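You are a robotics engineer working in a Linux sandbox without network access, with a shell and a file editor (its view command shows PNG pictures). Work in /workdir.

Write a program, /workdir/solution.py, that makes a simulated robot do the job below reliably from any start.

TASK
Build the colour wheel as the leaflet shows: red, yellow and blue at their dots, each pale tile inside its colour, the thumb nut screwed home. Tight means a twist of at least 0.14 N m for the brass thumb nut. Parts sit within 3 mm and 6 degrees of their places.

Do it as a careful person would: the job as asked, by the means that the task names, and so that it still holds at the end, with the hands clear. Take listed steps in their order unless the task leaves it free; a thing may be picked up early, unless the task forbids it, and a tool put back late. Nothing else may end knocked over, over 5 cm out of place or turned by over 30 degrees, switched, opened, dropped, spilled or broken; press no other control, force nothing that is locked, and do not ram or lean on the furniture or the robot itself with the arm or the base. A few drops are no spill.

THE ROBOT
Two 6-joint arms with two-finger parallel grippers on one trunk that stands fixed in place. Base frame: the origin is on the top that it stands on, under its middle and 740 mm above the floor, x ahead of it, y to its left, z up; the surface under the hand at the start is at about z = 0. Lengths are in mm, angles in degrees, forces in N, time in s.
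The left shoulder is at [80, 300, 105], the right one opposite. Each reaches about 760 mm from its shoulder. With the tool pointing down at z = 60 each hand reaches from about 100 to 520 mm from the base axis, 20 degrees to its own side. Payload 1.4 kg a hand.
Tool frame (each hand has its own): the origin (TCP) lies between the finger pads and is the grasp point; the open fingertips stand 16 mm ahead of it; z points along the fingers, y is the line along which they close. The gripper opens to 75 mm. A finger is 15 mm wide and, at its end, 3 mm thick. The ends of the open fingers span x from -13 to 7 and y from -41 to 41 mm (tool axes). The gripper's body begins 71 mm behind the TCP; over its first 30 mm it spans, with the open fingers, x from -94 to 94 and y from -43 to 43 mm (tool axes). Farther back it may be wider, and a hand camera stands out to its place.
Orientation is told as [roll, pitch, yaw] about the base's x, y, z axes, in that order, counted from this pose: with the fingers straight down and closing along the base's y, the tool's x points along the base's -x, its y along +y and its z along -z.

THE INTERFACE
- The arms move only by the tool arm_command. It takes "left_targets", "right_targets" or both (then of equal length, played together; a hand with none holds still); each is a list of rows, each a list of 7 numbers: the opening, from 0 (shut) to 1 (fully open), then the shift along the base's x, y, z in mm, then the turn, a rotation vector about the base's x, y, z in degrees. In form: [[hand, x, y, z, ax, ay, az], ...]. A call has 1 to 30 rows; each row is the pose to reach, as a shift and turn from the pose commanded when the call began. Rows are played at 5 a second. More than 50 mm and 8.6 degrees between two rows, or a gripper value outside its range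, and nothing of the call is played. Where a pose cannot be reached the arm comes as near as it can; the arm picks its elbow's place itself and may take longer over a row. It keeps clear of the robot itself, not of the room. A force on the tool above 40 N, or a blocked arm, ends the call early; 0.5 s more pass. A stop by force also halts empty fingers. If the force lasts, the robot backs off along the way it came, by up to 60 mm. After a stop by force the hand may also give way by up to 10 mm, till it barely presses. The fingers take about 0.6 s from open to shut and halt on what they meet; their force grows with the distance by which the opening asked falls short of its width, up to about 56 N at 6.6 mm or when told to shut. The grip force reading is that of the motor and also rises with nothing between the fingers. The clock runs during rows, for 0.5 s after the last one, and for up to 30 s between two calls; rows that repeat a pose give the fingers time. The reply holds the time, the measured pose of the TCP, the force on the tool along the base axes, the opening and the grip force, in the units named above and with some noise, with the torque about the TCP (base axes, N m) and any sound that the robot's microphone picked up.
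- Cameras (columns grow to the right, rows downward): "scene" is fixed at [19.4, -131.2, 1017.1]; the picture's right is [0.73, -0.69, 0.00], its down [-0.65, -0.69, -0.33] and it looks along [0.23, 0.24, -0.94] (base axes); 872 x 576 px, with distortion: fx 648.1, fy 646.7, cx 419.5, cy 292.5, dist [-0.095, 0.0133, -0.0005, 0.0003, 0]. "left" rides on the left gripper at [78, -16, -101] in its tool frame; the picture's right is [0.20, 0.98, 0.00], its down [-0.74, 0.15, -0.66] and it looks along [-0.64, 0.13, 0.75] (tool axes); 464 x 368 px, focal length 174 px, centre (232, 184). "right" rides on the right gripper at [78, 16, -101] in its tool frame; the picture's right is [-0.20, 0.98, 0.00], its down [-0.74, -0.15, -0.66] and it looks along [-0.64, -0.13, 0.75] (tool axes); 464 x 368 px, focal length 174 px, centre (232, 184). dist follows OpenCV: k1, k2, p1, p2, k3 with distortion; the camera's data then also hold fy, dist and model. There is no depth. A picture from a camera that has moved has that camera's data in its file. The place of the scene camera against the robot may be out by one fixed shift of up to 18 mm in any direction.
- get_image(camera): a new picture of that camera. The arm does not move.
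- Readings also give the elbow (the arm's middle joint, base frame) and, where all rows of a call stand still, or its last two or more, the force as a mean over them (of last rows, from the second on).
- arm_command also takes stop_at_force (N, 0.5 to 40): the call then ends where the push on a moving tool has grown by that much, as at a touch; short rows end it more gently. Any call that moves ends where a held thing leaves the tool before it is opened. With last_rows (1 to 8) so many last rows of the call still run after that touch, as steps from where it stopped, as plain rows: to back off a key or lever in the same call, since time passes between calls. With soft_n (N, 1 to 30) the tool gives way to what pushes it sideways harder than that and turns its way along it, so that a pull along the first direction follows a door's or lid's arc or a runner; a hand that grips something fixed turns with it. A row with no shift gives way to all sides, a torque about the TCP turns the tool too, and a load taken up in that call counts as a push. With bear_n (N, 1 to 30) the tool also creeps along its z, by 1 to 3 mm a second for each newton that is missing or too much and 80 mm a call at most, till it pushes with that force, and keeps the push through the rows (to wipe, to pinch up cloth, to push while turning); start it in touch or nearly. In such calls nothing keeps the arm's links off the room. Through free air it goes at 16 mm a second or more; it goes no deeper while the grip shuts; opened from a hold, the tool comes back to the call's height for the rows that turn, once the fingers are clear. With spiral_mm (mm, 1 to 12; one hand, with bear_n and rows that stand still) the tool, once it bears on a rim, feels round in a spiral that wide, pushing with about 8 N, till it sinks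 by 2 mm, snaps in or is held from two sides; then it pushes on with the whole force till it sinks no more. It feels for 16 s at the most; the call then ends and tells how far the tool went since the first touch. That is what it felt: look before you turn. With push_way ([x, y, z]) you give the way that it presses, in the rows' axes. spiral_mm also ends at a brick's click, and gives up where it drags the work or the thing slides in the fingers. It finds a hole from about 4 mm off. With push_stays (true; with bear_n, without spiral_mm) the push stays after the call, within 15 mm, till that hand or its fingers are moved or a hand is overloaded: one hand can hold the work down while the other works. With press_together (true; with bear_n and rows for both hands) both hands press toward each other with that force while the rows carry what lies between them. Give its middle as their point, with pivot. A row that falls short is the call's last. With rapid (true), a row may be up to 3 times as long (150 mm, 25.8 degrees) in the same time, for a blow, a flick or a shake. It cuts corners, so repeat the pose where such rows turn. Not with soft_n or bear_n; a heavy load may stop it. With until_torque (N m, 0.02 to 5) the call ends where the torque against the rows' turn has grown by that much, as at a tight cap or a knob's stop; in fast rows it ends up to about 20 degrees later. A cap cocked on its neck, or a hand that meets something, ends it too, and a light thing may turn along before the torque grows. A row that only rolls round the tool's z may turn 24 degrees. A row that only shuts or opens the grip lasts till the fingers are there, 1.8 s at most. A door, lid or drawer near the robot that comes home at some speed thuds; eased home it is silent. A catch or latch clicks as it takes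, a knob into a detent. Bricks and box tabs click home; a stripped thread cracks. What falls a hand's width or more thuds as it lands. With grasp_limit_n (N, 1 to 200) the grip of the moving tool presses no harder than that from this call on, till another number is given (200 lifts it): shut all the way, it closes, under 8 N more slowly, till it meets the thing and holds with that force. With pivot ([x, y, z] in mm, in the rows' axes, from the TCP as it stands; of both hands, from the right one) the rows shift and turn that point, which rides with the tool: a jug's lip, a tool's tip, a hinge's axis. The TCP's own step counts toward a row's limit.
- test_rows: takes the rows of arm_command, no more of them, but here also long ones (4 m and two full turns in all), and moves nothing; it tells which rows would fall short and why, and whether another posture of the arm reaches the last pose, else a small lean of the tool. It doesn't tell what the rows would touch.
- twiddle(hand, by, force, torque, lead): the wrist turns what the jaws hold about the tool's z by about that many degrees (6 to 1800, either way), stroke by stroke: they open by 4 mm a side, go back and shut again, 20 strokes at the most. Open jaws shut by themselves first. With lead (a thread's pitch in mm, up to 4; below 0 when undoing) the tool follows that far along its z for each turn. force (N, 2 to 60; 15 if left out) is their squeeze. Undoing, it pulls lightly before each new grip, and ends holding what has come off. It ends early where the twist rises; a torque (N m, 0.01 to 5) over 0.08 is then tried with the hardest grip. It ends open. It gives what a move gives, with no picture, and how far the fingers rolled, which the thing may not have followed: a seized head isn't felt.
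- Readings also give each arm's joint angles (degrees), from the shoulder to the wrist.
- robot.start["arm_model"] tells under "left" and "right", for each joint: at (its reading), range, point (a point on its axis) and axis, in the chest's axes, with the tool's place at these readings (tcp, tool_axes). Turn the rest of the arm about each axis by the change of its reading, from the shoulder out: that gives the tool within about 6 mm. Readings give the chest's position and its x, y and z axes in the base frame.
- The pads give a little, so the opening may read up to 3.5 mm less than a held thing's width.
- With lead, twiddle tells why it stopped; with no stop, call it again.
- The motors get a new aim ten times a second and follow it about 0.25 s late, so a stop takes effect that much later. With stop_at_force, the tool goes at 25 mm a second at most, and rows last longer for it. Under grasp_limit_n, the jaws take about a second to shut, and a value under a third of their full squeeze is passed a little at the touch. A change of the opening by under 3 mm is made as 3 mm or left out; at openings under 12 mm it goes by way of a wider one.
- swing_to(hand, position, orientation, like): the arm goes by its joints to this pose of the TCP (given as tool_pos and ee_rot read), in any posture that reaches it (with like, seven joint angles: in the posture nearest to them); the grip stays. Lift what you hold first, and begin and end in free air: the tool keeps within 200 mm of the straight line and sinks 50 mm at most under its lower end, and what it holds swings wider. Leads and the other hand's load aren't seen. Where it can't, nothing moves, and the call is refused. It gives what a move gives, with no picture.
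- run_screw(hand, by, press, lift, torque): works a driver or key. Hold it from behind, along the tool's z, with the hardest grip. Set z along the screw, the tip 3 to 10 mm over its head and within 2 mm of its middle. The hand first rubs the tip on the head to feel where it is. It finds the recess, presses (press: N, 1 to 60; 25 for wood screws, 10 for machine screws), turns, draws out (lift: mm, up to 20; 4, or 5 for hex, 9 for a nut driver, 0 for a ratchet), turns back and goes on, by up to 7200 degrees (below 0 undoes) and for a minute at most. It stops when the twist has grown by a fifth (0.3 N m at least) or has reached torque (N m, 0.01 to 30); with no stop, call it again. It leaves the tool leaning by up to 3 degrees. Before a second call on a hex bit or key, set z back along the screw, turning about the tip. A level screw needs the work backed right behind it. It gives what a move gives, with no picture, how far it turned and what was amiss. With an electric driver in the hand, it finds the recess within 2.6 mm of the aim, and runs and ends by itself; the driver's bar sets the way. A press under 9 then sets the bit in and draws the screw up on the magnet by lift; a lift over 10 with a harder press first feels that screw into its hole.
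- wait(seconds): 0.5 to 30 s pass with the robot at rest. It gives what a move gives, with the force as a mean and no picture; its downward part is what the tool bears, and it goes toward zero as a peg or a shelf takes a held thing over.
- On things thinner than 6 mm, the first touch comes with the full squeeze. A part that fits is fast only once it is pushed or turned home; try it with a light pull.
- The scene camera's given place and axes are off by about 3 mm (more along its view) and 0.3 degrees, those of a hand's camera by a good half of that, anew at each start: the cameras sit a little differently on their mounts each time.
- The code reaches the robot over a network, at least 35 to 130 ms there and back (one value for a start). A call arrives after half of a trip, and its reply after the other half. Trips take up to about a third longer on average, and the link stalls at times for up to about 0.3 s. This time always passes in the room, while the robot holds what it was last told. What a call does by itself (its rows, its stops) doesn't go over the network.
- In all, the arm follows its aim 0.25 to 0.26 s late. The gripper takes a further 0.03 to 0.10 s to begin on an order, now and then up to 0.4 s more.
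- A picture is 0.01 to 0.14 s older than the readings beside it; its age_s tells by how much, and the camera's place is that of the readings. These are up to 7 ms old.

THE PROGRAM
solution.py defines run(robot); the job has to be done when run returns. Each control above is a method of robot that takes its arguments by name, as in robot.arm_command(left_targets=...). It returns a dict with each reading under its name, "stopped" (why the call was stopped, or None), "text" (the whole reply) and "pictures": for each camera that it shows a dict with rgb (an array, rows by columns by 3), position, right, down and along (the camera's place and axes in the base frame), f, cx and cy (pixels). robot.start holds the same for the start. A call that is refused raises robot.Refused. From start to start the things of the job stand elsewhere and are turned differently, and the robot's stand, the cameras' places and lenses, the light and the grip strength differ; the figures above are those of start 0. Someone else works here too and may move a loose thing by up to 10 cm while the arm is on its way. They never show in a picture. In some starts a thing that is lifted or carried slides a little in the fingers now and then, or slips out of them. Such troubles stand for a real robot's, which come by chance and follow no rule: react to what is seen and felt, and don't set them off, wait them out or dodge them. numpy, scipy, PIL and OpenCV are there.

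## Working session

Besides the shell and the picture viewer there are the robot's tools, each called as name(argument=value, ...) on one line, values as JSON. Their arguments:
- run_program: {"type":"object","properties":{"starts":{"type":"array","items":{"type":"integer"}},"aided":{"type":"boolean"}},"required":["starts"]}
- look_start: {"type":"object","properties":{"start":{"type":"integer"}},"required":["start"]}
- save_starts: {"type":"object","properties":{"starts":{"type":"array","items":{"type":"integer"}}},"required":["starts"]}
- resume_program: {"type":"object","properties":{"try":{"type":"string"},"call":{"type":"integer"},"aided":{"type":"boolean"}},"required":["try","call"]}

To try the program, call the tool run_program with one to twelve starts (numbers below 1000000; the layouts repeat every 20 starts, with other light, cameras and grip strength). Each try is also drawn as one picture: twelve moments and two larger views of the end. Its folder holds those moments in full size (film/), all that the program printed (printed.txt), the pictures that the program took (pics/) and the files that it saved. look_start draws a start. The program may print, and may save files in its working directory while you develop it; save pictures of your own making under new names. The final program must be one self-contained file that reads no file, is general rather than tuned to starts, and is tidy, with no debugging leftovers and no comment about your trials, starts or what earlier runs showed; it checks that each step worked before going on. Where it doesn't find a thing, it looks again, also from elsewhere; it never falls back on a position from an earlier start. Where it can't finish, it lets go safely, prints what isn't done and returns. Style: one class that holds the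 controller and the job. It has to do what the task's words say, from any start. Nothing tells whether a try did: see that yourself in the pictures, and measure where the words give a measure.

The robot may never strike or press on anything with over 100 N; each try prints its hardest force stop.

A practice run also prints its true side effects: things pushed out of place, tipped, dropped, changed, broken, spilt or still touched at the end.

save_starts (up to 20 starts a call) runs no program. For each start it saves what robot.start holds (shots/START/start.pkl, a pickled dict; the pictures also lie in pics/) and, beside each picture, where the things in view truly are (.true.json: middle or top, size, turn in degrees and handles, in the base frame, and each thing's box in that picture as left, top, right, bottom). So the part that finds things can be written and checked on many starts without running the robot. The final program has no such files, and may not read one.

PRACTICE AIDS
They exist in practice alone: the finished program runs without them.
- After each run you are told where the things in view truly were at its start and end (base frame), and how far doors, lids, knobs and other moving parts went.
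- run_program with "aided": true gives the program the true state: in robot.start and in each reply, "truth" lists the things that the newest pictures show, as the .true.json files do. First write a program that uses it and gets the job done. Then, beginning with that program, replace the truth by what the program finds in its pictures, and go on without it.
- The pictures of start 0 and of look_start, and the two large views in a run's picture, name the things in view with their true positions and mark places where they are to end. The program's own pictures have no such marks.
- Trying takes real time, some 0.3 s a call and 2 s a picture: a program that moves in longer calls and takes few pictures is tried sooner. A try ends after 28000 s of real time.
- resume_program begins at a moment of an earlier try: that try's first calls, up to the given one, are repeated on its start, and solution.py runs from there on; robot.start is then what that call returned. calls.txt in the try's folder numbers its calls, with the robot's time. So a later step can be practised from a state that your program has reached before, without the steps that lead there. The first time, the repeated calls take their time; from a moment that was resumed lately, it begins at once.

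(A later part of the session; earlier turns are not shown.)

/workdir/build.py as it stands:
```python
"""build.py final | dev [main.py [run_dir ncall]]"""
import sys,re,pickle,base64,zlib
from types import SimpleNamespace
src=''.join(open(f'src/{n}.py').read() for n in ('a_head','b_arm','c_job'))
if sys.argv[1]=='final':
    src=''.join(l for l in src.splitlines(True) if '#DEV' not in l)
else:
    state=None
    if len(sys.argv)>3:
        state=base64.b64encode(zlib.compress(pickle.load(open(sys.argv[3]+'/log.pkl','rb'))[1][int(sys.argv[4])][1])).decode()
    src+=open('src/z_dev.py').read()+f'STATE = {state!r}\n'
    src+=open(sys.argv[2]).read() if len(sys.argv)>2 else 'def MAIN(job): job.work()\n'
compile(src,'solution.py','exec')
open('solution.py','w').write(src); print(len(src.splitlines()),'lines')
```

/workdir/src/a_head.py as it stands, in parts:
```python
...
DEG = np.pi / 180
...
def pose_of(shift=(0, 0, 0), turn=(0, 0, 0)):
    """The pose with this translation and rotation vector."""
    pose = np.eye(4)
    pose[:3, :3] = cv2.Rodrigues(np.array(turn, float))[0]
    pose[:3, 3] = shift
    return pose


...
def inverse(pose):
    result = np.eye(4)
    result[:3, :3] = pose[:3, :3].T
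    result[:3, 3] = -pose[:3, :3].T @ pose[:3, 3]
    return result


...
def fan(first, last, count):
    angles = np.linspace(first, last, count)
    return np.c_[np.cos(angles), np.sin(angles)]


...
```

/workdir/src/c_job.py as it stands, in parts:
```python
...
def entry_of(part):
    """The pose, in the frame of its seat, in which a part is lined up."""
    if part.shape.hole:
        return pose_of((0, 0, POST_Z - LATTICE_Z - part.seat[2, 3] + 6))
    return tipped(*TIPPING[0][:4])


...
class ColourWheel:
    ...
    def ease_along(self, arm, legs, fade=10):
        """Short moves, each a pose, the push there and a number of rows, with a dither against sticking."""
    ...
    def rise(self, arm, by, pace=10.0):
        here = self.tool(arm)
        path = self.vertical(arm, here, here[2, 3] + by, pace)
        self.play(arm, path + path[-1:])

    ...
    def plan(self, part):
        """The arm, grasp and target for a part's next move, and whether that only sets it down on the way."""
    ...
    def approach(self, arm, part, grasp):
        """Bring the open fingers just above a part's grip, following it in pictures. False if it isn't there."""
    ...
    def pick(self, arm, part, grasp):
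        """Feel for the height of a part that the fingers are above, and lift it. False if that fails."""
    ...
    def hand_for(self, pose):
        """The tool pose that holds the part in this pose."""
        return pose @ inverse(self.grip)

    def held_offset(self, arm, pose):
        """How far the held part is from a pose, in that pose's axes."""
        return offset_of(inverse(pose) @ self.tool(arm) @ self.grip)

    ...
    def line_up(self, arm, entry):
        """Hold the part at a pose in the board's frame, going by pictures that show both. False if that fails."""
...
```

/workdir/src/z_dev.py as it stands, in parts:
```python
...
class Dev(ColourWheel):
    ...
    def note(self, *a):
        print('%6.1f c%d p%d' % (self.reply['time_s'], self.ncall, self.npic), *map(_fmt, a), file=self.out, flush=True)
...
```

```bash
cd /workdir && awk '$1>845 && $1<1040' runs/015_start64/notes.txt | cut -c1-260
```

```text
 846.2 c382 p122 ease miss [0.23 0.20 -0.64 0.03 0.27 -0.05] F [0.40 -0.20 -0.40]
 846.2 c382 p122 SLIPPED pointer 26.00 [0.14 -0.21 15.36 0.24 -0.14 -0.05]
 850.3 c383 p122 ease miss [-0.65 -0.65 -1.24 -0.18 0.29 -0.04] F [-0.50 1.30 -0.20]
 850.3 c383 p122 LOWERED pointer [-0.36 0.95 -1.25 0.34 0.05 -0.04]
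 852.9 c386 p123 board 0.99 142 [345.72 107.04 19.76] [-0.17 -0.07 -7.36]
 852.9 c386 p123 seated pointer 0.74 117 [-0.77 -0.02 -0.36 0.06 0.10 0.14] 0.00 
 852.9 c386 p123 CHECKPOINT before thumb nut
 852.9 c386 p123 PLAN thumb nut right cost 3.72 yaw -90.00 lean 0.00 relay True [210.00 0.00]
 866.8 c389 p124 refit 0.84 70 [7.37 -6.51 0.14] z 4.44 tilt 0.53 [43.69 0.70 0.75 0.00] 0.83
 869.9 c390 p124 ease miss [-0.53 1.01 -0.34 -0.06 -0.02 0.12] F [-1.80 -0.20 1.10]
 873.1 c391 p124 ease miss [0.98 0.12 1.36 -0.04 -0.32 0.01] F [-0.40 -0.10 0.80]
 873.1 c392 p125 refit 0.83 75 [-0.41 -1.82 -0.43] z 4.01 tilt 0.42 [43.26 0.70 0.69 0.00] 0.77
 875.9 c393 p125 ease miss [1.22 -0.25 4.28 0.06 -0.31 0.01] F [2.40 -0.50 2.20]
 878.7 c394 p125 ease miss [1.11 0.47 9.06 0.47 -0.49 -0.00] F [-0.30 -0.20 5.50]
 881.5 c395 p125 ease miss [-1.40 -0.75 -2.28 -0.08 0.59 0.04] F [1.00 0.80 -0.60]
 882.6 c396 p125 shut 26.70 touched True z 1.07 seen 4.01 off [1.04 0.57 2.29]
 884.2 c398 p126 grip 0.78 46 change [0.65 -1.67 -0.02 -0.24 0.12 -0.41] at [-1.10 0.65 16.72] loose 0.93 [-2.33 0.50 17.40] [0.63 -4.21 -0.01] true None
 891.8 c400 p126 ease miss [1.43 0.56 7.86 0.54 -0.07 -0.04] F [-0.90 -2.00 2.70]
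 894.4 c402 p126 PLAN thumb nut left cost 0.12 yaw 150.00 lean 0.00 relay False [345.68 107.15]
 909.1 c406 p127 refit 0.88 76 [-7.02 0.58 1.33] z 2.19 tilt 0.49 [41.55 0.72 0.61 0.00] 0.39
 912.8 c407 p127 ease miss [0.04 -0.04 0.71 0.02 0.21 -0.13] F [-0.50 1.70 0.10]
 912.8 c408 p128 refit 0.76 76 [1.51 -0.57 0.83] z 3.02 tilt 0.39 [42.59 0.73 0.51 0.00] 0.34
 915.7 c409 p128 ease miss [0.55 -1.33 5.30 -0.10 -0.20 -0.06] F [-1.10 0.20 3.40]
 918.5 c410 p128 ease miss [0.30 0.65 -0.10 0.34 0.04 0.05] F [-0.20 -0.90 -0.50]
 919.6 c411 p128 shut 26.70 touched True z 1.32 seen 3.02 off [-0.76 0.00 0.10]
 921.4 c412 p128 STOPPED stopped in row 5 (left hand): the held thing left the tool; the commanded pose is now the measured one
 921.4 c413 p129 LOST thumb nut 0.00 [207.56 -0.96 23.55]
 924.4 c415 p129 SEARCH thumb nut
 937.8 c419 p130   saw thumb nut 0.93 [209.77 0.74 3.86] 0.00 [43.53 0.70 0.76 0.00] 0.74 
 937.8 c419 p130 PLAN thumb nut left cost 3.69 yaw -150.00 lean 0.00 relay True [210.00 0.00]
 953.3 c423 p131 refit 0.85 75 [-3.54 -1.03 -0.87] z 2.98 tilt 1.67 [41.98 0.71 0.61 0.00] 0.58
 957.1 c424 p131 ease miss [0.47 -0.11 0.44 -0.05 -0.08 -0.00] F [-0.30 0.00 -0.10]
 957.1 c425 p132 refit 0.85 75 [1.64 0.46 0.70] z 3.63 tilt 0.98 [41.62 0.69 0.63 0.00] 1.03
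 960.0 c426 p132 ease miss [0.48 -1.26 4.68 -0.37 -0.11 -0.01] F [-1.20 0.00 2.30]
 962.8 c427 p132 ease miss [0.61 -1.16 9.50 -0.50 -0.30 -0.02] F [-0.70 -0.90 6.20]
 965.5 c428 p132 ease miss [-0.00 0.55 -1.87 0.25 0.00 -0.11] F [-0.10 -1.90 -1.70]
 966.7 c429 p132 shut 26.70 touched True z 1.14 seen 3.63 off [0.65 -1.82 2.06]
 968.3 c431 p133 grip 0.87 45 change [-1.12 -1.06 0.06 -0.05 0.12 -0.27] at [-1.85 0.37 16.87] loose 0.91 [-1.72 0.31 16.48] [0.10 -0.95 0.01] true None
 969.6 c432 p133 STOPPED stopped in row 5 (left hand): the held thing left the tool; the commanded pose is now the measured one
 969.6 c432 p133 LOST thumb nut 0.00 [206.31 4.17 51.11]
 972.5 c434 p133 SEARCH thumb nut
 976.7 c436 p134   saw thumb nut 0.90 [202.63 10.72 4.00] 0.00 [42.10 0.76 0.61 0.00] 0.07 
 976.7 c436 p134 PLAN thumb nut left cost 3.69 yaw 15.00 lean 0.00 relay True [210.00 0.00]
 982.7 c438 p135 refit 0.88 73 [3.58 -1.73 -5.31] z -1.31 tilt 2.96 [40.95 0.76 0.54 0.00] 0.06
 986.4 c439 p135 ease miss [-0.05 0.13 0.52 -0.00 -0.12 -0.03] F [-0.20 -0.30 -0.60]
 986.4 c440 p136 refit 0.84 75 [-0.85 0.32 1.28] z -0.08 tilt 3.84 [40.37 0.75 0.51 0.00] 0.15
 989.3 c441 p136 ease miss [0.15 -0.55 7.58 -0.52 -0.13 -0.26] F [-0.10 1.10 4.20]
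 992.0 c442 p136 ease miss [-0.22 0.96 -0.01 0.20 -0.08 -0.05] F [-0.30 0.90 -0.50]
 993.2 c443 p136 shut 26.70 touched True z 0.51 seen -0.08 off [-0.19 -0.91 -0.09]
 994.8 c445 p137 grip 0.96 47 change [-0.71 -0.02 0.00 -0.06 0.06 -0.03] at [1.11 0.17 19.08] loose 0.94 [1.59 0.19 18.78] [0.05 1.17 -0.00] true None
1000.0 c447 p137 ease miss [0.03 -1.80 6.97 -0.67 0.03 -0.10] F [-0.70 0.60 4.00]
1002.8 c449 p137 PLAN thumb nut left cost 0.12 yaw 0.00 lean 0.00 relay False [345.68 107.15]
1006.6 c451 p138 refit 0.91 74 [-2.26 -1.02 1.24] z 1.21 tilt 0.27 [41.87 0.76 0.53 0.00] 0.04
1010.3 c452 p138 ease miss [0.25 -0.56 0.17 -0.06 0.01 0.17] F [-0.60 0.30 0.80]
1010.3 c453 p139 refit 0.77 75 [1.03 0.64 0.12] z 1.33 tilt 0.26 [40.94 0.77 0.45 0.00] 0.04
1013.1 c454 p139 ease miss [0.10 -1.39 6.31 -0.69 -0.03 -0.15] F [0.10 1.10 1.80]
1015.9 c455 p139 ease miss [-0.39 1.37 -1.86 0.33 0.22 0.20] F [0.40 -1.00 0.40]
1017.0 c456 p139 shut 26.40 touched True z 0.65 seen 1.33 off [0.73 -1.09 1.76]
1018.6 c458 p140 grip 0.89 46 change [-0.02 0.20 0.09 -0.02 -0.07 0.07] at [-0.71 0.20 17.15] loose 0.93 [-0.14 0.12 15.97] [-0.08 -0.86 -0.01] true None
1024.9 c460 p141 grip 0.93 46 change [-0.02 0.14 0.18 0.01 -0.15 0.20] at [-0.71 0.14 17.06] loose 0.96 [0.36 0.01 15.55] [-0.15 -0.18 -0.02] true None
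1024.9 c460 p141 board 0.99 171 [347.48 108.46 19.78] [-0.10 0.02 -7.20]
1024.9 c460 p141 lineup [4.80 -0.33 12.55 -0.69 -0.03 -0.18]
1028.0 c461 p141 ease miss [-0.87 -1.26 -2.09 0.19 0.35 -0.45] F [0.40 0.20 -1.20]
1028.0 c462 p142 grip 0.89 46 change [0.00 0.15 0.18 0.01 -0.20 0.26] at [-0.73 0.15 17.05] loose 0.96 [0.14 0.01 15.61] [-0.06 -0.90 -0.01] true None
1028.0 c462 p142 board 1.00 152 [346.59 107.71 19.47] [0.00 0.05 -7.28]
1028.0 c462 p142 lineup [0.72 -0.27 -1.72 -0.35 -0.12 -0.26]
1034.7 c463 p142 ease miss [0.05 -0.85 4.68 -0.49 0.02 -0.30] F [-1.00 1.40 1.10]
1034.7 c463 p142 SLIPPED thumb nut 12.00 [0.77 0.63 6.69 0.28 -0.40 -0.30]
1037.5 c465 p142 CHECKPOINT nut on
1037.5 c465 p142 NUT stroke left 29
```

```bash
cd /workdir && awk '$1>830 && $1<1030' runs/015_start67/notes.txt | cut -c1-240
```

```text
 833.2 c384 p128 ease miss [-0.37 0.20 0.03 -0.27 0.06 0.18] F [0.00 -0.50 0.30]
 833.2 c385 p129 grip 0.75 40 change [0.89 -0.50 -0.07 0.05 0.17 0.13] at [0.57 -0.98 23.29] loose 0.88 [-0.22 -1.02 25.59] [-1.17 3.53 -0.08] true None
 833.2 c385 p129 board 1.00 152 [330.87 -103.01 20.07] [0.14 -0.05 -6.79]
 833.2 c385 p129 lineup [-1.48 0.21 -0.36 0.34 0.57 0.24]
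 839.9 c386 p129 ease miss [0.28 0.35 0.54 0.07 0.13 -0.01] F [-2.00 -1.10 -0.40]
 839.9 c386 p129 SLIPPED spacer 50.00 [0.40 -0.18 40.54 0.14 -0.05 -0.01]
 844.1 c387 p129 ease miss [-0.82 1.93 -1.05 0.04 0.50 -0.01] F [0.50 0.30 1.00]
 844.1 c387 p129 LOWERED spacer [1.81 1.24 -1.06 0.50 0.02 -0.01]
 846.6 c390 p130 board 1.00 147 [329.18 -101.90 20.18] [0.15 0.01 -6.62]
 846.6 c390 p130 seated spacer 0.60 78 [0.10 0.23 -0.11 -0.12 0.05 -0.00] 1.19 
 846.6 c390 p130 CHECKPOINT before pointer
 846.6 c390 p130 PLAN pointer right cost 0.18 yaw 180.00 lean 0.00 relay False [329.18 -101.96]
 854.8 c393 p131 refit 0.93 117 [-0.40 -1.17 -1.88] z 0.28 tilt 0.49 [43.93 0.19 0.24 0.00] 0.00
 858.5 c394 p131 ease miss [-0.86 0.85 0.27 -0.04 0.18 -0.05] F [-2.60 1.20 -1.00]
 858.5 c395 p132 refit 0.91 117 [-0.43 -0.73 -0.09] z 0.19 tilt 0.42 [32.14 0.25 0.22 0.00] 0.00
 861.3 c396 p132 ease miss [0.23 0.09 9.89 -0.54 -0.01 -0.12] F [-0.30 0.80 4.60]
 864.1 c397 p132 ease miss [-0.66 0.37 -0.23 -0.04 0.27 0.07] F [0.60 0.00 0.10]
 865.2 c398 p132 shut 24.80 touched True z 3.07 seen 0.19 off [-0.86 0.56 0.33]
 866.8 c400 p133 grip 0.72 97 change [1.20 1.38 -0.29 0.03 -0.31 -0.18] at [0.33 -1.38 18.97] loose 0.86 [-1.91 -1.98 22.56] [0.22 0.37 0.14] true None
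 872.5 c402 p134 grip 0.88 97 change [1.45 1.41 -0.21 -0.03 -0.28 -0.19] at [0.59 -1.41 18.89] loose 0.84 [-0.60 -1.62 20.64] [-0.38 0.49 0.19] true None
 872.5 c402 p134 board 0.99 143 [329.73 -104.15 18.98] [-0.07 0.06 -6.55]
 872.5 c402 p134 lineup [0.27 0.21 16.22 -0.59 -0.14 0.07]
 875.8 c403 p134 ease miss [-0.21 -0.89 0.12 -0.42 0.02 0.13] F [1.30 -0.70 -0.30]
 875.8 c404 p135 grip 0.85 97 change [1.40 1.32 -0.20 -0.02 -0.28 -0.10] at [0.53 -1.32 18.87] loose 0.88 [-0.55 -1.59 20.67] [-0.06 0.92 0.22] true None
 875.8 c404 p135 board 0.97 133 [330.06 -103.95 19.27] [-0.10 0.27 -6.63]
 875.8 c404 p135 lineup [-1.83 1.12 0.05 -0.03 0.55 0.37]
 878.7 c405 p135 ease miss [1.30 0.07 -0.95 -0.18 0.05 -0.08] F [1.30 1.00 0.50]
 878.7 c406 p136 grip 0.81 97 change [1.40 1.33 -0.19 -0.01 -0.27 -0.12] at [0.54 -1.33 18.86] loose 0.85 [-0.50 -1.56 20.51] [-0.16 0.75 0.17] true None
 878.7 c406 p136 board 0.99 136 [330.43 -104.68 19.15] [-0.15 0.10 -6.78]
 878.7 c406 p136 lineup [-0.68 -1.32 -0.55 0.14 0.19 0.12]
 885.4 c407 p136 ease miss [0.42 -1.38 7.36 0.40 -0.54 0.06] F [-1.50 -2.40 2.10]
 885.4 c407 p136 SLIPPED pointer 26.00 [-1.39 -0.04 23.35 -0.66 -0.16 0.06]
 889.5 c409 p136 ease miss [0.32 0.85 -0.30 -0.07 -0.20 0.15] F [-0.90 -0.80 -0.30]
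 889.5 c410 p137 grip 0.82 97 change [1.29 1.27 -0.16 0.01 -0.26 -0.10] at [0.42 -1.27 18.84] loose 0.88 [-0.19 -1.47 20.06] [0.12 1.10 0.23] true None
 889.5 c410 p137 board 0.99 137 [329.92 -104.59 19.06] [-0.22 0.17 -6.90]
 889.5 c410 p137 lineup [-0.98 -1.09 -0.11 -0.27 0.23 0.33]
 896.2 c411 p137 ease miss [0.25 -1.00 7.59 0.42 -0.50 -0.10] F [0.30 -1.20 3.50]
 896.2 c411 p137 SLIPPED pointer 26.00 [-0.97 -0.01 23.58 -0.62 -0.19 -0.10]
 897.6 c412 p137 PUT BACK pointer
 906.0 c414 p137 ease miss [1.28 -0.84 8.75 -0.31 -0.12 -0.09] F [0.80 0.80 5.50]
 908.7 c416 p137 PLAN pointer right cost 3.18 yaw 180.00 lean 0.00 relay False [330.00 -104.51]
 911.0 c418 p138 refit 0.91 117 [-0.59 1.03 -1.15] z 0.79 tilt 0.19 [38.24 0.18 0.23 0.00] 0.00
 914.5 c419 p138 ease miss [0.22 -0.08 1.15 -0.04 0.08 0.17] F [-0.20 -0.40 -0.30]
 914.5 c420 p139 refit 0.91 117 [-1.03 -1.73 -0.57] z 0.22 tilt 0.21 [32.46 0.24 0.21 0.00] 0.00
 917.4 c421 p139 ease miss [0.87 -1.01 10.05 -0.34 -0.21 -0.25] F [1.40 0.10 7.10]
 920.1 c422 p139 ease miss [-1.43 0.89 -0.54 0.27 0.37 -0.06] F [-0.30 0.80 -0.40]
 921.3 c423 p139 shut 24.80 touched True z 3.27 seen 0.22 off [-1.42 1.21 0.57]
 922.9 c425 p140 grip 0.69 97 change [1.76 1.33 -0.30 0.06 -0.30 -0.07] at [0.34 -1.33 18.74] loose 0.84 [-2.07 -1.96 22.59] [0.20 0.49 0.06] true None
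 928.6 c427 p141 grip 0.79 97 change [2.00 1.21 -0.23 0.04 -0.32 -0.01] at [0.58 -1.21 18.67] loose 0.85 [-1.26 -1.69 21.40] [-0.06 0.37 0.02] true None
 928.6 c427 p141 board 0.99 139 [329.78 -104.05 18.75] [-0.06 -0.01 -6.43]
 928.6 c427 p141 lineup [-2.85 2.29 15.33 0.16 -0.12 -0.47]
 931.9 c428 p141 ease miss [0.15 -0.76 0.52 -0.13 -0.00 -0.36] F [-1.40 -0.90 -0.60]
 931.9 c429 p142 grip 0.82 97 change [2.03 1.28 -0.19 -0.08 -0.27 -0.03] at [0.61 -1.28 18.63] loose 0.84 [-0.89 -1.57 20.90] [-0.48 0.52 0.05] true None
 931.9 c429 p142 board 0.99 134 [329.68 -104.03 18.85] [-0.11 0.11 -6.76]
 931.9 c429 p142 lineup [-1.84 0.11 0.37 -0.28 0.28 0.03]
 934.8 c430 p142 ease miss [0.26 -0.01 -0.46 -0.20 0.03 -0.05] F [-0.20 -0.70 -0.70]
 934.8 c431 p143 grip 0.74 97 change [2.02 1.20 -0.20 -0.01 -0.32 0.01] at [0.59 -1.20 18.65] loose 0.82 [-0.65 -1.56 20.80] [0.11 1.11 0.12] true None
 934.8 c431 p143 board 0.99 135 [329.53 -104.28 18.85] [-0.07 0.21 -6.59]
 934.8 c431 p143 lineup [-1.24 -0.19 -0.62 0.08 0.32 -0.12]
 941.5 c432 p143 ease miss [0.73 -0.85 8.31 0.42 -0.49 -0.07] F [1.40 -0.20 3.80]
 941.5 c432 p143 SLIPPED pointer 26.00 [-1.00 -0.50 24.30 -0.61 -0.19 -0.07]
 945.5 c434 p143 ease miss [1.51 0.48 0.05 -0.01 -0.24 0.12] F [1.80 -0.20 0.20]
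 945.5 c435 p144 grip 0.79 97 change [2.03 1.26 -0.21 -0.03 -0.32 -0.02] at [0.61 -1.25 18.66] loose 0.88 [-0.75 -1.56 20.77] [-0.06 0.83 0.10] true None
 945.5 c435 p144 board 1.00 135 [330.18 -104.61 18.97] [-0.11 0.18 -6.75]
 945.5 c435 p144 lineup [-0.74 -1.38 -0.07 -0.31 0.20 0.25]
 952.2 c436 p144 ease miss [-0.25 -2.66 8.16 0.19 -0.38 -0.14] F [0.70 -0.60 5.10]
 952.2 c436 p144 SLIPPED pointer 26.00 [-2.34 1.17 24.14 -0.42 -0.03 -0.14]
 953.4 c437 p144 PUT BACK pointer
 961.7 c439 p144 ease miss [0.28 -1.09 9.30 -0.59 -0.46 -0.01] F [-0.60 0.70 5.10]
 964.3 c441 p144 PLAN pointer right cost 6.18 yaw 180.00 lean 0.00 relay False [330.26 -104.57]
 967.4 c443 p145 refit 0.91 117 [-1.08 0.69 -1.51] z 1.02 tilt 0.26 [30.86 0.17 0.24 0.00] 0.00
 970.9 c444 p145 ease miss [0.15 0.35 2.23 -0.15 -0.12 0.12] F [-0.10 0.90 0.00]
 970.9 c445 p146 refit 0.91 117 [-0.25 -0.61 -0.78] z 0.24 tilt 0.40 [35.37 0.21 0.19 0.00] 0.00
 973.7 c446 p146 ease miss [0.51 -1.41 10.02 -0.45 -0.21 -0.03] F [2.50 0.00 5.20]
 976.5 c447 p146 ease miss [-1.59 0.49 -0.36 0.17 0.47 0.16] F [-1.80 1.20 -0.20]
 977.6 c448 p146 shut 24.80 touched True z 3.26 seen 0.24 off [-0.68 0.29 0.24]
 979.2 c450 p147 grip 0.74 97 change [0.10 1.35 -0.27 0.08 -0.29 -0.01] at [-0.58 -1.35 19.03] loose 0.91 [-2.71 -1.93 22.17] [0.45 0.16 -0.06] true None
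 984.9 c452 p148 grip 0.80 97 change [0.12 1.21 -0.20 0.08 -0.22 0.09] at [-0.56 -1.21 18.95] loose 0.82 [-1.71 -1.66 20.78] [0.37 0.57 0.00] true None
 984.9 c452 p148 board 0.97 141 [329.43 -103.87 18.84] [-0.15 0.13 -6.55]
 984.9 c452 p148 lineup [-3.35 2.51 15.33 0.05 0.01 -0.14]
 988.2 c453 p148 ease miss [1.14 0.11 1.44 -0.11 -0.23 -0.17] F [1.00 0.40 0.70]
 988.2 c454 p149 grip 0.77 97 change [0.11 1.23 -0.20 -0.01 -0.29 0.06] at [-0.57 -1.23 18.96] loose 0.85 [-1.35 -1.50 20.36] [0.01 0.99 0.05] true None
 988.2 c454 p149 board 0.99 134 [330.01 -104.12 18.93] [-0.06 0.13 -6.68]
 988.2 c454 p149 lineup [-0.95 -0.66 1.32 -0.31 0.36 -0.08]
 994.9 c455 p149 ease miss [-0.23 0.66 1.07 0.42 0.25 0.13] F [0.30 0.20 -0.60]
 994.9 c455 p149 SLIPPED pointer 26.00 [0.86 -0.03 17.07 0.06 -0.49 0.13]
 999.1 c456 p149 ease miss [-0.52 0.21 -1.52 0.33 0.22 -0.07] F [-0.80 0.10 1.00]
 999.1 c456 p149 LOWERED pointer [0.53 0.42 -1.52 0.07 -0.39 -0.07]
1001.6 c459 p150 board 0.99 142 [329.95 -104.98 19.04] [-0.12 0.16 -6.74]
1001.6 c459 p150 seated pointer 0.74 117 [-0.25 -0.03 -0.18 -0.06 0.11 -0.09] 0.97 
1001.6 c459 p150 CHECKPOINT before thumb nut
1001.6 c459 p150 PLAN thumb nut right cost 0.24 yaw -120.00 lean 0.00 relay False [330.06 -104.90]
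1006.6 c461 p151 refit 0.81 74 [-0.37 -0.59 -0.39] z 3.40 tilt 0.59 [43.02 0.76 0.39 0.00] 0.06
1010.3 c462 p151 ease miss [0.21 -0.20 1.08 -0.07 0.03 0.06] F [-2.00 0.80 -0.80]
1010.3 c463 p152 refit 0.81 75 [0.20 0.78 -0.72] z 2.68 tilt 0.62 [43.31 0.76 0.39 0.00] 0.09
1013.2 c464 p152 ease miss [-1.10 0.24 0.09 -0.05 0.25 0.05] F [-1.90 1.90 -0.90]
1013.2 c465 p153 refit 0.76 75 [0.44 0.08 1.10] z 3.78 tilt 0.44 [43.07 0.77 0.36 0.00] 0.03
1016.0 c466 p153 ease miss [1.47 -0.59 5.06 -0.05 -0.55 -0.23] F [-1.50 0.40 2.30]
1018.8 c467 p153 ease miss [-0.00 -0.51 -0.56 0.08 0.07 -0.14] F [-0.70 0.60 0.20]
1020.0 c468 p153 shut 26.90 touched True z 1.84 seen 3.78 off [0.15 0.57 0.36]
1021.5 c470 p154 grip 0.80 49 change [-0.74 0.63 0.07 -0.22 -0.02 -0.12] at [0.74 -0.96 18.57] loose 0.86 [0.50 -0.85 18.41] [-0.85 -1.83 -0.01] true None
1026.1 c472 p155 grip 0.76 50 change [-0.66 0.80 0.04 -0.18 -0.05 -0.08] at [0.93 -0.97 18.60] loose 0.72 [0.41 -0.89 18.91] [-0.69 -1.65 -0.01] true None
1026.1 c472 p155 board 0.99 147 [329.93 -103.87 18.89] [-0.23 -0.00 -6.57]
1026.1 c472 p155 lineup [-2.15 -3.13 13.90 0.49 0.24 0.00]
1029.4 c473 p155 ease miss [0.31 -1.00 -1.69 -0.03 0.14 -0.12] F [0.80 0.30 0.30]
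1029.4 c474 p156 grip 0.94 49 change [-0.70 0.98 0.10 -0.15 -0.04 -0.07] at [1.06 -1.10 18.54] loose 0.92 [1.52 -0.90 17.66] [-0.57 -0.66 -0.01] true None
1029.4 c474 p156 board 0.99 142 [329.73 -104.41 18.92] [-0.09 0.11 -6.73]
1029.4 c474 p156 lineup [-0.83 -1.13 -1.66 -0.21 0.19 0.13]
```

```bash
cd /workdir && grep -h "SLIPPED" runs/01[2-5]*/notes.txt | awk '{print $5,$6,$7,$8,$9,$10,$11,$12,$13}' | sort | sed 's/\[//;s/\]//' | awk '{printf "%s | ", $0; if(NR%2==0) print ""}' | cut -c1-200
```

```text
pointer 26.00 -0.04 0.39 16.54 -0.01 0.21 -0.00  | pointer 26.00 -0.10 -0.38 15.62 -0.02 -0.02 0.09  | 
pointer 26.00 -0.10 0.44 16.64 0.04 -0.10 0.10  | pointer 26.00 -0.19 -0.37 16.31 -0.06 0.21 0.09  | 
pointer 26.00 -0.24 1.40 18.62 -0.00 -0.21 0.34  | pointer 26.00 -0.27 0.24 18.36 -0.28 -0.08 -0.11  | 
pointer 26.00 -0.30 0.10 14.83 -0.24 -0.13 0.20  | pointer 26.00 -0.65 0.23 15.82 0.37 -0.03 -0.06  | 
pointer 26.00 -0.68 -0.48 22.94 -0.56 -0.23 -0.05  | pointer 26.00 -0.78 -0.85 16.86 -0.18 0.01 -0.20  | 
pointer 26.00 -0.97 -0.01 23.58 -0.62 -0.19 -0.10  | pointer 26.00 -1.00 -0.50 24.30 -0.61 -0.19 -0.07  | 
pointer 26.00 -1.12 0.49 15.53 -0.05 0.06 -0.20  | pointer 26.00 -1.33 -0.07 22.79 0.46 0.20 0.23  | 
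pointer 26.00 -1.39 -0.04 23.35 -0.66 -0.16 0.06  | pointer 26.00 -1.41 0.03 16.60 -0.02 0.14 -0.08  | 
pointer 26.00 -1.65 0.58 22.47 0.77 0.28 0.11  | pointer 26.00 -1.79 0.93 16.15 0.35 0.28 0.06  | 
pointer 26.00 -2.33 0.74 23.93 0.47 0.63 0.28  | pointer 26.00 -2.34 1.17 24.14 -0.42 -0.03 -0.14  | 
pointer 26.00 -3.76 -0.05 24.32 -0.33 1.39 -0.37  | pointer 26.00 -4.74 -2.19 25.40 -0.19 -0.58 -0.19  | 
pointer 26.00 0.12 0.19 15.58 0.05 -0.27 -0.08  | pointer 26.00 0.14 -0.21 15.36 0.24 -0.14 -0.05  | 
pointer 26.00 0.15 0.15 16.04 -0.04 -0.08 0.13  | pointer 26.00 0.20 -0.51 14.77 0.04 -0.26 0.04  | 
pointer 26.00 0.21 1.50 17.33 0.23 -0.13 0.10  | pointer 26.00 0.23 0.01 20.28 0.24 -0.04 0.11  | 
pointer 26.00 0.31 -1.31 16.17 -0.17 0.08 0.07  | pointer 26.00 0.31 0.04 17.08 -0.02 -0.21 0.12  | 
pointer 26.00 0.43 -0.63 15.57 -0.31 -0.19 0.02  | pointer 26.00 0.43 0.28 14.95 -0.14 -0.22 0.17  | 
pointer 26.00 0.44 0.42 18.28 -0.07 -0.39 0.13  | pointer 26.00 0.47 1.14 16.53 0.16 -0.22 0.13  | 
pointer 26.00 0.62 0.06 13.32 0.24 -0.22 0.23  | pointer 26.00 0.63 -0.55 17.40 -0.08 -0.41 -0.08  | 
pointer 26.00 0.63 0.45 16.72 -0.03 -0.25 0.24  | pointer 26.00 0.73 -0.24 17.93 -0.03 -0.34 0.02  | 
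pointer 26.00 0.83 -0.08 16.13 0.07 -0.30 0.19  | pointer 26.00 0.86 -0.03 17.07 0.06 -0.49 0.13  | 
pointer 26.00 0.91 1.08 15.44 0.19 -0.38 0.08  | pointer 26.00 1.02 0.42 15.16 0.01 -0.09 -0.25  | 
pointer 26.00 1.26 -0.63 16.75 -0.25 -0.33 0.17  | pointer 26.00 1.87 -0.32 15.46 -0.18 -0.58 0.14  | 
pointer 26.00 2.07 0.05 15.44 0.11 -0.49 0.07  | spacer 50.00 -0.02 -0.38 40.16 0.11 -0.13 0.05  | 
spacer 50.00 -0.05 0.11 41.11 -0.13 -0.03 -0.06  | spacer 50.00 -0.06 -0.80 40.48 0.02 -0.10 -0.06  | 
spacer 50.00 -0.06 0.22 42.97 0.17 0.01 0.04  | spacer 50.00 -0.14 0.78 40.46 0.08 -0.18 -0.05  | 
spacer 50.00 -0.23 -0.11 39.84 0.02 0.00 -0.08  | spacer 50.00 -0.23 -0.63 40.78 -0.03 -0.23 -0.09  | 
spacer 50.00 -0.26 -0.46 39.56 -0.01 -0.08 -0.12  | spacer 50.00 -0.28 0.69 42.38 0.06 -0.40 0.06  | 
spacer 50.00 -0.60 -0.53 40.77 -0.06 -0.38 -0.06  | spacer 50.00 -0.62 0.18 42.22 -0.07 -0.23 -0.04  | 
spacer 50.00 -0.63 -0.48 40.04 -0.13 0.15 0.00  | spacer 50.00 -0.74 0.10 40.24 -0.03 -0.04 0.01  | 
spacer 50.00 -1.05 -0.19 41.39 -0.06 -0.07 0.01  | spacer 50.00 -2.57 -0.51 47.45 0.14 1.01 0.13  | 
spacer 50.00 -2.64 -0.61 47.38 0.08 0.64 0.02  | spacer 50.00 -3.02 2.02 47.70 0.48 -1.17 -0.12  | 
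spacer 50.00 0.03 -0.05 40.75 -0.11 -0.34 0.14  | spacer 50.00 0.10 0.01 40.69 -0.01 -0.21 -0.12  | 
spacer 50.00 0.11 0.02 40.70 -0.16 -0.16 0.03  | spacer 50.00 0.18 -0.15 40.74 0.19 0.02 -0.02  | 
spacer 50.00 0.19 -0.78 40.34 -0.19 -0.27 -0.08  | spacer 50.00 0.25 -0.16 42.94 -0.05 -0.39 -0.18  | 
spacer 50.00 0.40 -0.18 40.54 0.14 -0.05 -0.01  | spacer 50.00 0.43 0.72 45.36 -0.10 -0.50 0.15  | 
spacer 50.00 0.48 -0.11 39.41 -0.14 -0.46 -0.12  | spacer 50.00 0.54 -0.02 39.59 0.16 -0.19 -0.16  | 
spacer 50.00 0.60 0.46 40.93 -0.00 -0.14 0.06  | spacer 50.00 0.95 -0.98 41.53 -0.08 -0.32 -0.14  | 
spacer 50.00 1.03 -0.78 41.80 -0.14 -0.41 -0.01  | spacer 50.00 1.15 -0.43 41.19 0.00 -0.33 -0.14  | 
spacer 50.00 1.37 -0.37 42.53 -0.32 -0.56 0.38  | spacer 50.00 1.47 -0.49 40.30 0.03 -0.35 0.17  | 
thumb nut 12.00 -0.14 -0.12 6.96 0.15 -0.51 -0.18 | thumb nut 12.00 -0.22 0.80 6.71 -0.02 0.44 0.14 | 
thumb nut 12.00 -0.40 0.65 6.73 0.39 0.26 0.12 | thumb nut 12.00 -0.47 0.68 11.22 0.08 -0.61 0.27 | 
thumb nut 12.00 -0.82 -0.05 6.75 -0.07 0.44 0.29 | thumb nut 12.00 -1.10 1.01 7.27 0.01 0.29 -0.45 | 
thumb nut 12.00 -1.28 0.89 7.25 -0.01 -0.18 0.22 | thumb nut 12.00 0.04 -0.22 6.80 -0.56 0.09 -0.04 | 
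thumb nut 12.00 0.06 0.11 7.09 -0.18 -0.31 0.08 | thumb nut 12.00 0.08 -0.15 7.66 0.19 -0.27 0.13 | 
thumb nut 12.00 0.08 0.42 7.35 0.04 0.19 -0.03 | thumb nut 12.00 0.09 -0.66 6.38 0.46 -0.33 -0.41 | 
thumb nut 12.00 0.11 -0.11 7.32 -0.29 0.01 -0.05 | thumb nut 12.00 0.11 -0.15 7.50 0.09 -0.28 -0.26 | 
thumb nut 12.00 0.14 0.39 7.25 -0.30 -0.16 0.10 | thumb nut 12.00 0.20 1.39 7.37 0.37 -0.41 0.18 | 
thumb nut 12.00 0.23 -0.09 7.05 -0.35 0.37 -0.19 | thumb nut 12.00 0.38 0.69 7.79 0.09 -0.52 0.19 | 
thumb nut 12.00 0.38 1.11 6.99 -0.05 -0.53 0.15 | thumb nut 12.00 0.41 0.54 7.03 0.23 -0.13 -0.05 | 
thumb nut 12.00 0.48 0.30 7.21 -0.07 -0.12 -0.02 | thumb nut 12.00 0.64 -1.86 7.69 -0.32 -0.12 0.19 | 
thumb nut 12.00 0.64 0.48 7.25 0.51 0.05 -0.18 | thumb nut 12.00 0.67 -0.85 7.61 0.39 -0.38 -0.07 | 
thumb nut 12.00 0.77 0.63 6.69 0.28 -0.40 -0.30 | thumb nut 12.00 0.87 0.63 7.03 0.12 -0.47 0.19 | 
thumb nut 12.00 0.92 -0.28 7.75 -0.14 -0.35 -0.05 | thumb nut 12.00 1.05 0.91 7.34 0.41 -0.09 -0.22 | 
thumb nut 12.00 1.06 -0.34 7.19 -0.22 -0.74 0.18 | thumb nut 12.00 1.07 0.01 7.87 -0.18 0.18 -0.10 | 
```

```bash
cd /workdir && cat ov.py | head -40; python3 ov.py 015_start64 126 128 129 130 133 134 -r 2>&1 | tail -3
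```

```text
"""ov.py run pic... : overlay the logged fits, enlarged"""
import sys,pickle,glob
exec(open('src/a_head.py').read()+open('src/b_arm.py').read())
np.set_printoptions(precision=2,suppress=True,linewidth=190)
def load(run):
    ev=pickle.load(open(f'runs/{run}/log.pkl','rb'))[0]
    files=sorted(f for f in glob.glob(f'runs/{run}/pics/*.png') if not f.split('/')[-1].startswith('000_'))
    V={}
    for e in ev:
        if e[0]=='view': V[e[1]]=SimpleNamespace(n=e[1],side=e[2],cam=e[3],pose=e[4],tool=e[5],width=e[6],joints=e[7],fits=[],file=files[len(V)])
        if e[0]=='fit' and e[1] in V: V[e[1]].fits.append(e[2:])
    return V
def rgb(v): return cv2.imread(v.file)[...,::-1].copy()
def view_of(v): return make_view(dict(v.cam,rgb=rgb(v)),v.pose,v.tool,v.width+1,v.cam.get('white',np.ones(3)))
def draw(v,fits=None,box=(120,70,350,240),s=3,mark=True):
    view=view_of(v); im=cv2.resize(rgb(v),None,fx=s,fy=s,interpolation=cv2.INTER_CUBIC)
    for f in (v.fits if fits is None else fits) if mark else []:
        P=part_edges(globals()[f[0]],carry(inverse(f[1]),v.pose[:3,3]))[0] if f[0] else BOARD_EDGES[0]
        u=project(view,carry(f[1],P)); u=u[sample(view.hidden,u,1)==0]
        for p in (u+.5)*s-.5: cv2.circle(im,tuple(np.round(p*8).astype(int)),9,(0,255,255) if f[0] else (255,0,255),-1,cv2.LINE_AA,3)
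    im=im[box[1]*s:box[3]*s,box[0]*s:box[2]*s].copy(); cv2.putText(im,str(v.n),(5,22),0,.8,(255,0,0),2); return im
def sheet(ims,cols=2,name='tmp/a.png'):
    ims=ims+[ims[0]*0]*(-len(ims)%cols)
    cv2.imwrite(name,np.vstack([np.hstack(ims[k:k+cols]) for k in range(0,len(ims),cols)])[...,::-1])
if __name__=='__main__':
    V=load(sys.argv[1]); full='-f' in sys.argv; raw='-r' in sys.argv
    N=[int(a) for a in sys.argv[2:] if a[0]!='-']
    sheet([draw(V[n],box=(0,0,464,270),s=1,mark=not raw) if full else draw(V[n],mark=not raw) for n in N],3 if full else 2)
```

View /workdir/tmp/a.png

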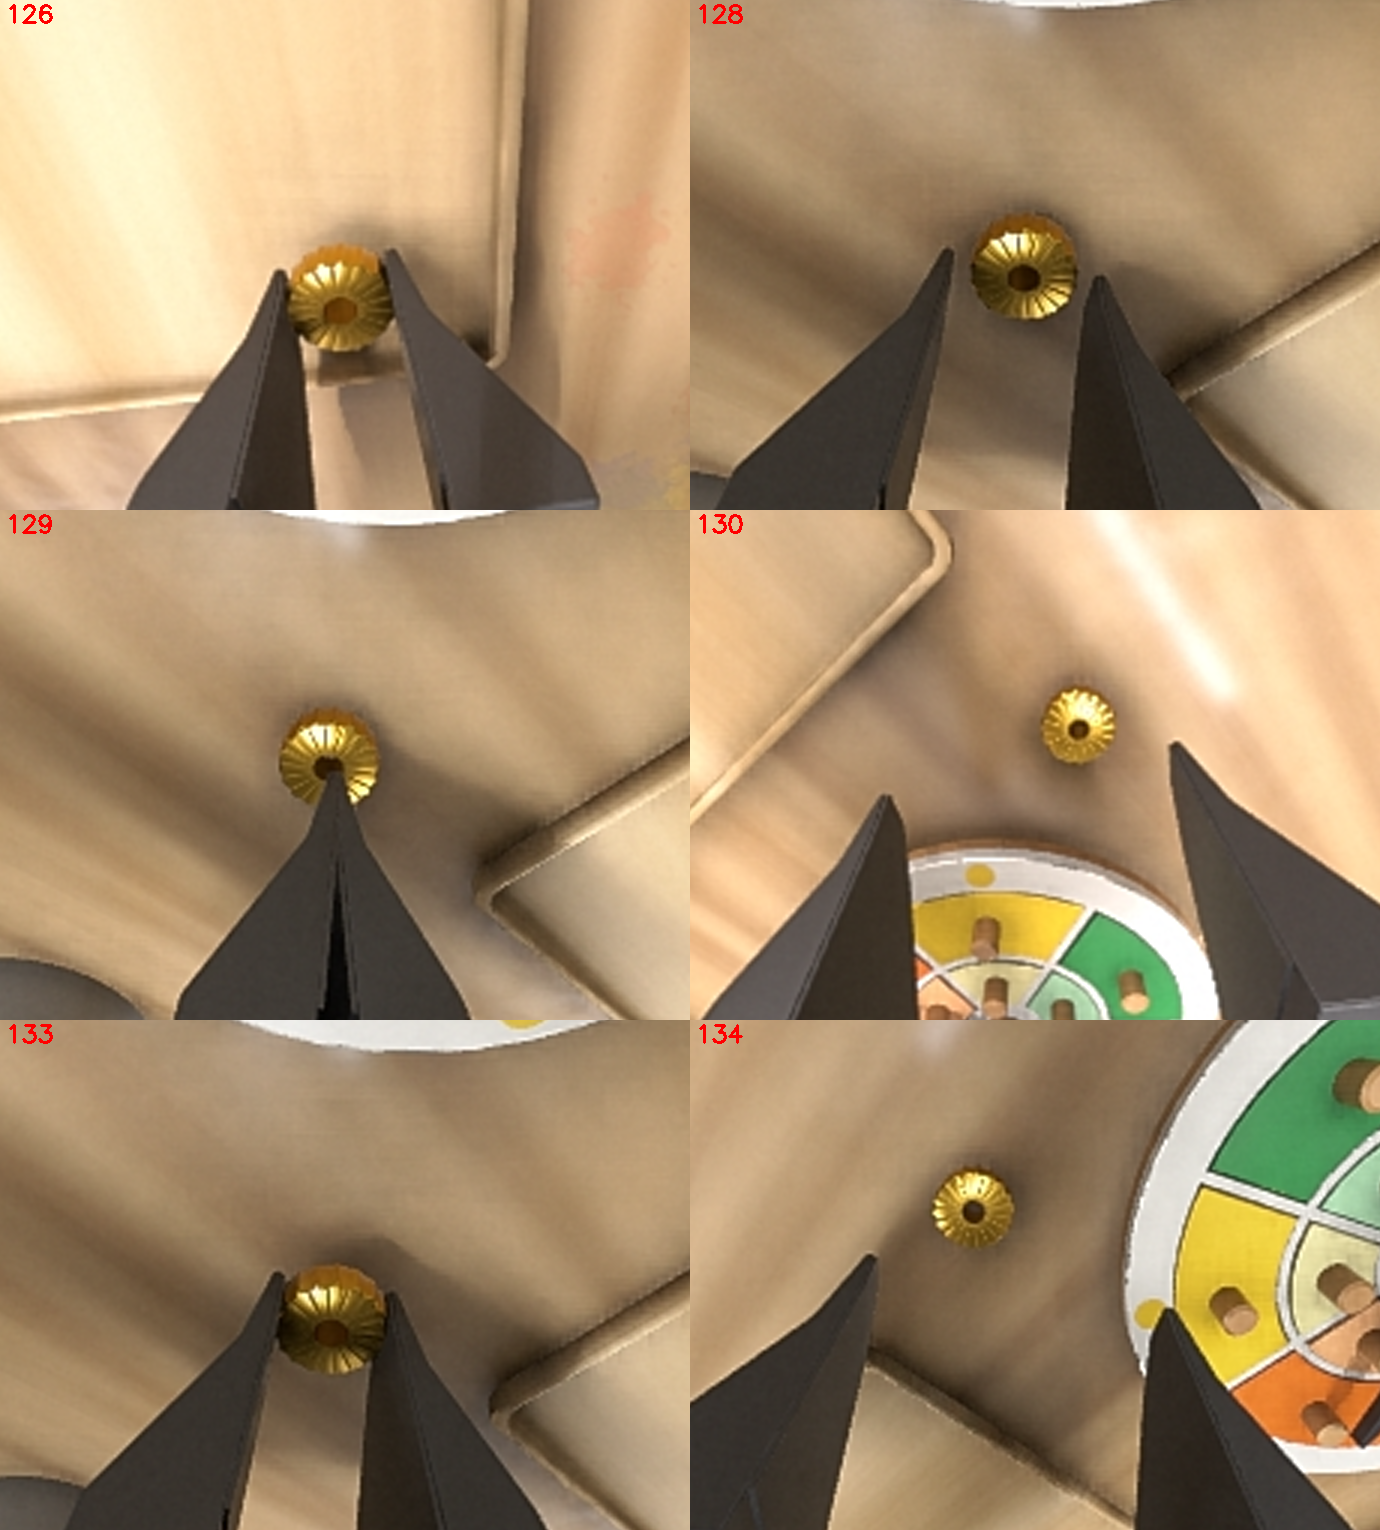

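```bash
cd /workdir && cat > tmp/slip.py <<'EOF'
def variant(job, arm, seat, kind):
    top = entry_of(job.held)[2, 3] - 6
    H = lambda x, y, z: job.hand_for(seat @ pose_of((x, y, z)))
    if kind == 'A':
        legs = [(H(0, 0, top), (0, 0, -0.8), 5)]
        legs += [(H(*(ray * r), top), (0, 0, -0.8), 2) for ray, r in zip(fan(0, 3 * np.pi, 7), np.linspace(1.5, 3.5, 7))]
        legs += [(H(0, 0, top - 10), (0, 0, 0), 5)]
    elif kind == 'B':
        legs = [(H(0, 0, top - 5), (0, 0, 0), 6)]
        legs += [(H(*(ray * r), top - 6), (0, 0, 0), 2) for ray, r in zip(fan(0, 3 * np.pi, 7), np.linspace(1.5, 3.5, 7))]
        legs += [(H(0, 0, top - 10), (0, 0, 0), 5)]
    elif kind == 'C':
        legs = [(H(0, 0, top - 4), (0, 0, 0), 6)]
        legs += [(H(*(ray * r), top - d), (0, 0, 0), 2) for ray, r, d in zip(fan(0, 4 * np.pi, 11), np.linspace(2, 4.5, 11), np.linspace(4, 7, 11))]
        legs += [(H(0, 0, top - 10), (0, 0, 0), 5)]
    job.ease_along(arm, legs, 6)
    return top - job.held_offset(arm, seat)[2]
def MAIN(job):
    part = job.parts[13]
    arm, grasp, target, relay = job.plan(part)
    job.approach(arm, part, grasp); job.pick(arm, part, grasp)
    seat = inverse(arm.board) @ target
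    for k, (r, a) in enumerate([(0, 0), (0, 0)] + [(2, a) for a in range(0, 360, 90)] + [(3, a) for a in range(45, 360, 90)]):
        for kind in 'ABC':
            off = seat @ pose_of((r * np.cos(a * DEG), r * np.sin(a * DEG), 0))
            job.line_up(arm, off @ entry_of(part))
            b = arm.board[:2, 3].copy()
            sunk = variant(job, arm, arm.board @ off, kind)
            job.note('EXP', kind, r, a, sunk, job.held_offset(arm, arm.board @ seat)[:2], b)
            job.rise(arm, entry_of(part)[2, 3] - job.held_offset(arm, arm.board @ seat)[2], 4)
EOF
python3 build.py dev tmp/slip.py runs/015_start67 390; sed -n 388,393p runs/015_start67/calls.txt | cut -c1-150
```

```text
1496 lines
388 845.2 s arm_command
389 846.6 s arm_command
390 846.7 s get_image
391 853.4 s arm_command
392 854.8 s arm_command
393 854.8 s get_image
```

resume_program(try="015_start67", call=390, aided=true)

```text
start 67: the program ran to its end; ended at 1262 s after 172 calls; force stops 0; side effects: wheel pointer is still touched; picture: runs/016_start67/film.png
truly, at the start (base frame, mm): colour wheel board middle [331.0, -102.0, 34.0], turned -97.0 degrees; large red tile middle [353.0, -332.0, 18.0], turned -84.0 degrees; large orange tile middle [446.0, 226.0, 18.0], turned -104.0 degrees; large yellow tile middle [266.0, 234.0, 18.0], turned 78.0 degrees; large green tile middle [255.0, -328.0, 18.0], turned -98.0 degrees; large blue tile middle [354.0, 214.0, 18.0], turned -129.0 degrees; large purple tile middle [454.0, -337.0, 18.0], turned 94.0 degrees; small pale red tile middle [254.0, 114.0, 18.0], turned -62.0 degrees; small pale orange tile middle [320.0, -426.0, 18.0], turned 3.0 degrees; small pale yellow tile middle [390.0, -426.0, 18.0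], turned -172.0 degrees; small pale green tile middle [387.0, 112.0, 18.0], turned -112.0 degrees; small pale blue tile middle [250.0, -423.0, 18.0], turned -22.0 degrees; small pale purple tile middle [321.0, 110.0, 18.0], turned 68.0 degrees; wooden spacer middle [455.0, 105.0, 16.0], turned -92.0 degrees; black pointer middle [303.0, -482.0, 11.0], turned -92.0 degrees; brass thumb nut middle [450.0, -467.0, 11.0], turned 88.0 degrees
truly, at the end (base frame, mm): colour wheel board middle [331.0, -102.0, 34.0], turned -97.0 degrees; large red tile middle [405.0, -112.0, 25.0], turned -97.0 degrees; large orange tile middle [360.0, -171.0, 25.0], turned -157.0 degrees; large yellow tile middle [287.0, -162.0, 25.0], turned 143.0 degrees; large green tile middle [257.0, -93.0, 25.0], turned 83.0 degrees; large blue tile middle [302.0, -34.0, 25.0], turned 23.0 degrees; large purple tile middle [376.0, -43.0, 25.0], turned -37.0 degrees; small pale red tile middle [368.0, -107.0, 25.0], turned -97.0 degrees; small pale orange tile middle [345.0, -137.0, 25.0], turned -157.0 degrees; small pale yellow tile middle [309.0, -132.0, 25.0], turned 143.0 degrees; small pale green tile middle [295.0, -98.0, 25.0], turned 83.0 degrees; small pale blue tile middle [316.0, -68.0, 25.0], turned 23.0 degrees; small pale purple tile middle [353.0, -72.0, 25.0], turned -37.0 degrees; wooden spacer middle [331.0, -102.0, 31.0], turned -7.0 degrees; black pointer middle [330.0, -103.0, 76.0], turned -157.0 degrees; brass thumb nut middle [450.0, -467.0, 11.0], turned 88.0 degrees
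time 1262.0 placed 13
```

```bash
cd /workdir && grep "EXP" runs/016_start67/notes.txt | cut -c1-150
```

```text
 893.9 c413 p139 EXP A 0 0 8.71 [1.02 -0.68] [329.67 -104.26]
 908.6 c420 p141 EXP B 0 0 9.33 [1.12 -0.03] [330.01 -104.20]
 922.0 c425 p142 EXP C 0 0 10.07 [1.53 0.03] [329.95 -104.24]
 933.3 c429 p143 EXP A 0 0 1.98 [-1.20 1.76] [330.19 -104.64]
 944.9 c434 p144 EXP B 0 0 8.67 [0.88 -0.41] [329.52 -103.89]
 958.3 c439 p145 EXP C 0 0 8.41 [0.75 -0.86] [330.19 -104.75]
 972.3 c445 p147 EXP A 2 0 7.65 [2.03 -0.46] [330.31 -104.71]
 984.1 c450 p148 EXP B 2 0 8.86 [2.20 -0.64] [329.86 -104.41]
 997.5 c455 p149 EXP C 2 0 8.85 [1.86 -0.02] [330.30 -104.73]
1008.9 c459 p150 EXP A 2 90 1.93 [-1.47 2.03] [329.98 -104.00]
1020.2 c464 p151 EXP B 2 90 8.59 [0.32 0.72] [330.06 -104.09]
1033.7 c469 p152 EXP C 2 90 9.06 [0.51 0.65] [329.98 -104.32]
1044.8 c473 p153 EXP A 2 180 2.14 [-2.96 0.07] [330.20 -104.80]
1056.4 c478 p154 EXP B 2 180 1.90 [-1.16 -1.22] [330.14 -104.62]
1069.3 c483 p155 EXP C 2 180 9.52 [-0.08 -0.09] [330.08 -104.37]
1083.5 c489 p157 EXP A 2 270 2.51 [0.15 -1.40] [330.11 -104.36]
1095.1 c494 p158 EXP B 2 270 1.65 [-0.92 -3.99] [330.25 -104.26]
1108.1 c499 p159 EXP C 2 270 8.83 [0.05 -0.50] [330.15 -104.40]
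1122.3 c505 p161 EXP A 3 45 1.92 [0.56 2.74] [330.43 -104.90]
1136.6 c512 p163 EXP B 3 45 9.04 [0.88 0.55] [329.74 -104.20]
1150.0 c517 p164 EXP C 3 45 9.40 [0.95 0.43] [329.72 -103.98]
1161.3 c521 p165 EXP A 3 135 1.73 [-3.82 1.35] [330.40 -104.55]
1172.7 c526 p166 EXP B 3 135 2.19 [-1.64 1.34] [330.18 -104.65]
1186.0 c531 p167 EXP C 3 135 2.03 [-1.28 0.64] [330.35 -105.05]
1199.7 c537 p169 EXP A 3 225 2.26 [-2.89 -0.70] [329.64 -104.34]
1211.3 c542 p170 EXP B 3 225 1.92 [-2.59 -3.28] [329.91 -104.22]
1224.3 c547 p171 EXP C 3 225 2.22 [-2.23 -3.34] [329.83 -104.09]
1235.2 c551 p172 EXP A 3 315 9.25 [1.89 -0.65] [330.22 -104.56]
1247.0 c556 p173 EXP B 3 315 9.09 [1.37 -0.55] [330.20 -104.20]
1260.4 c561 p174 EXP C 3 315 8.85 [1.60 -0.75] [330.17 -104.63]
```

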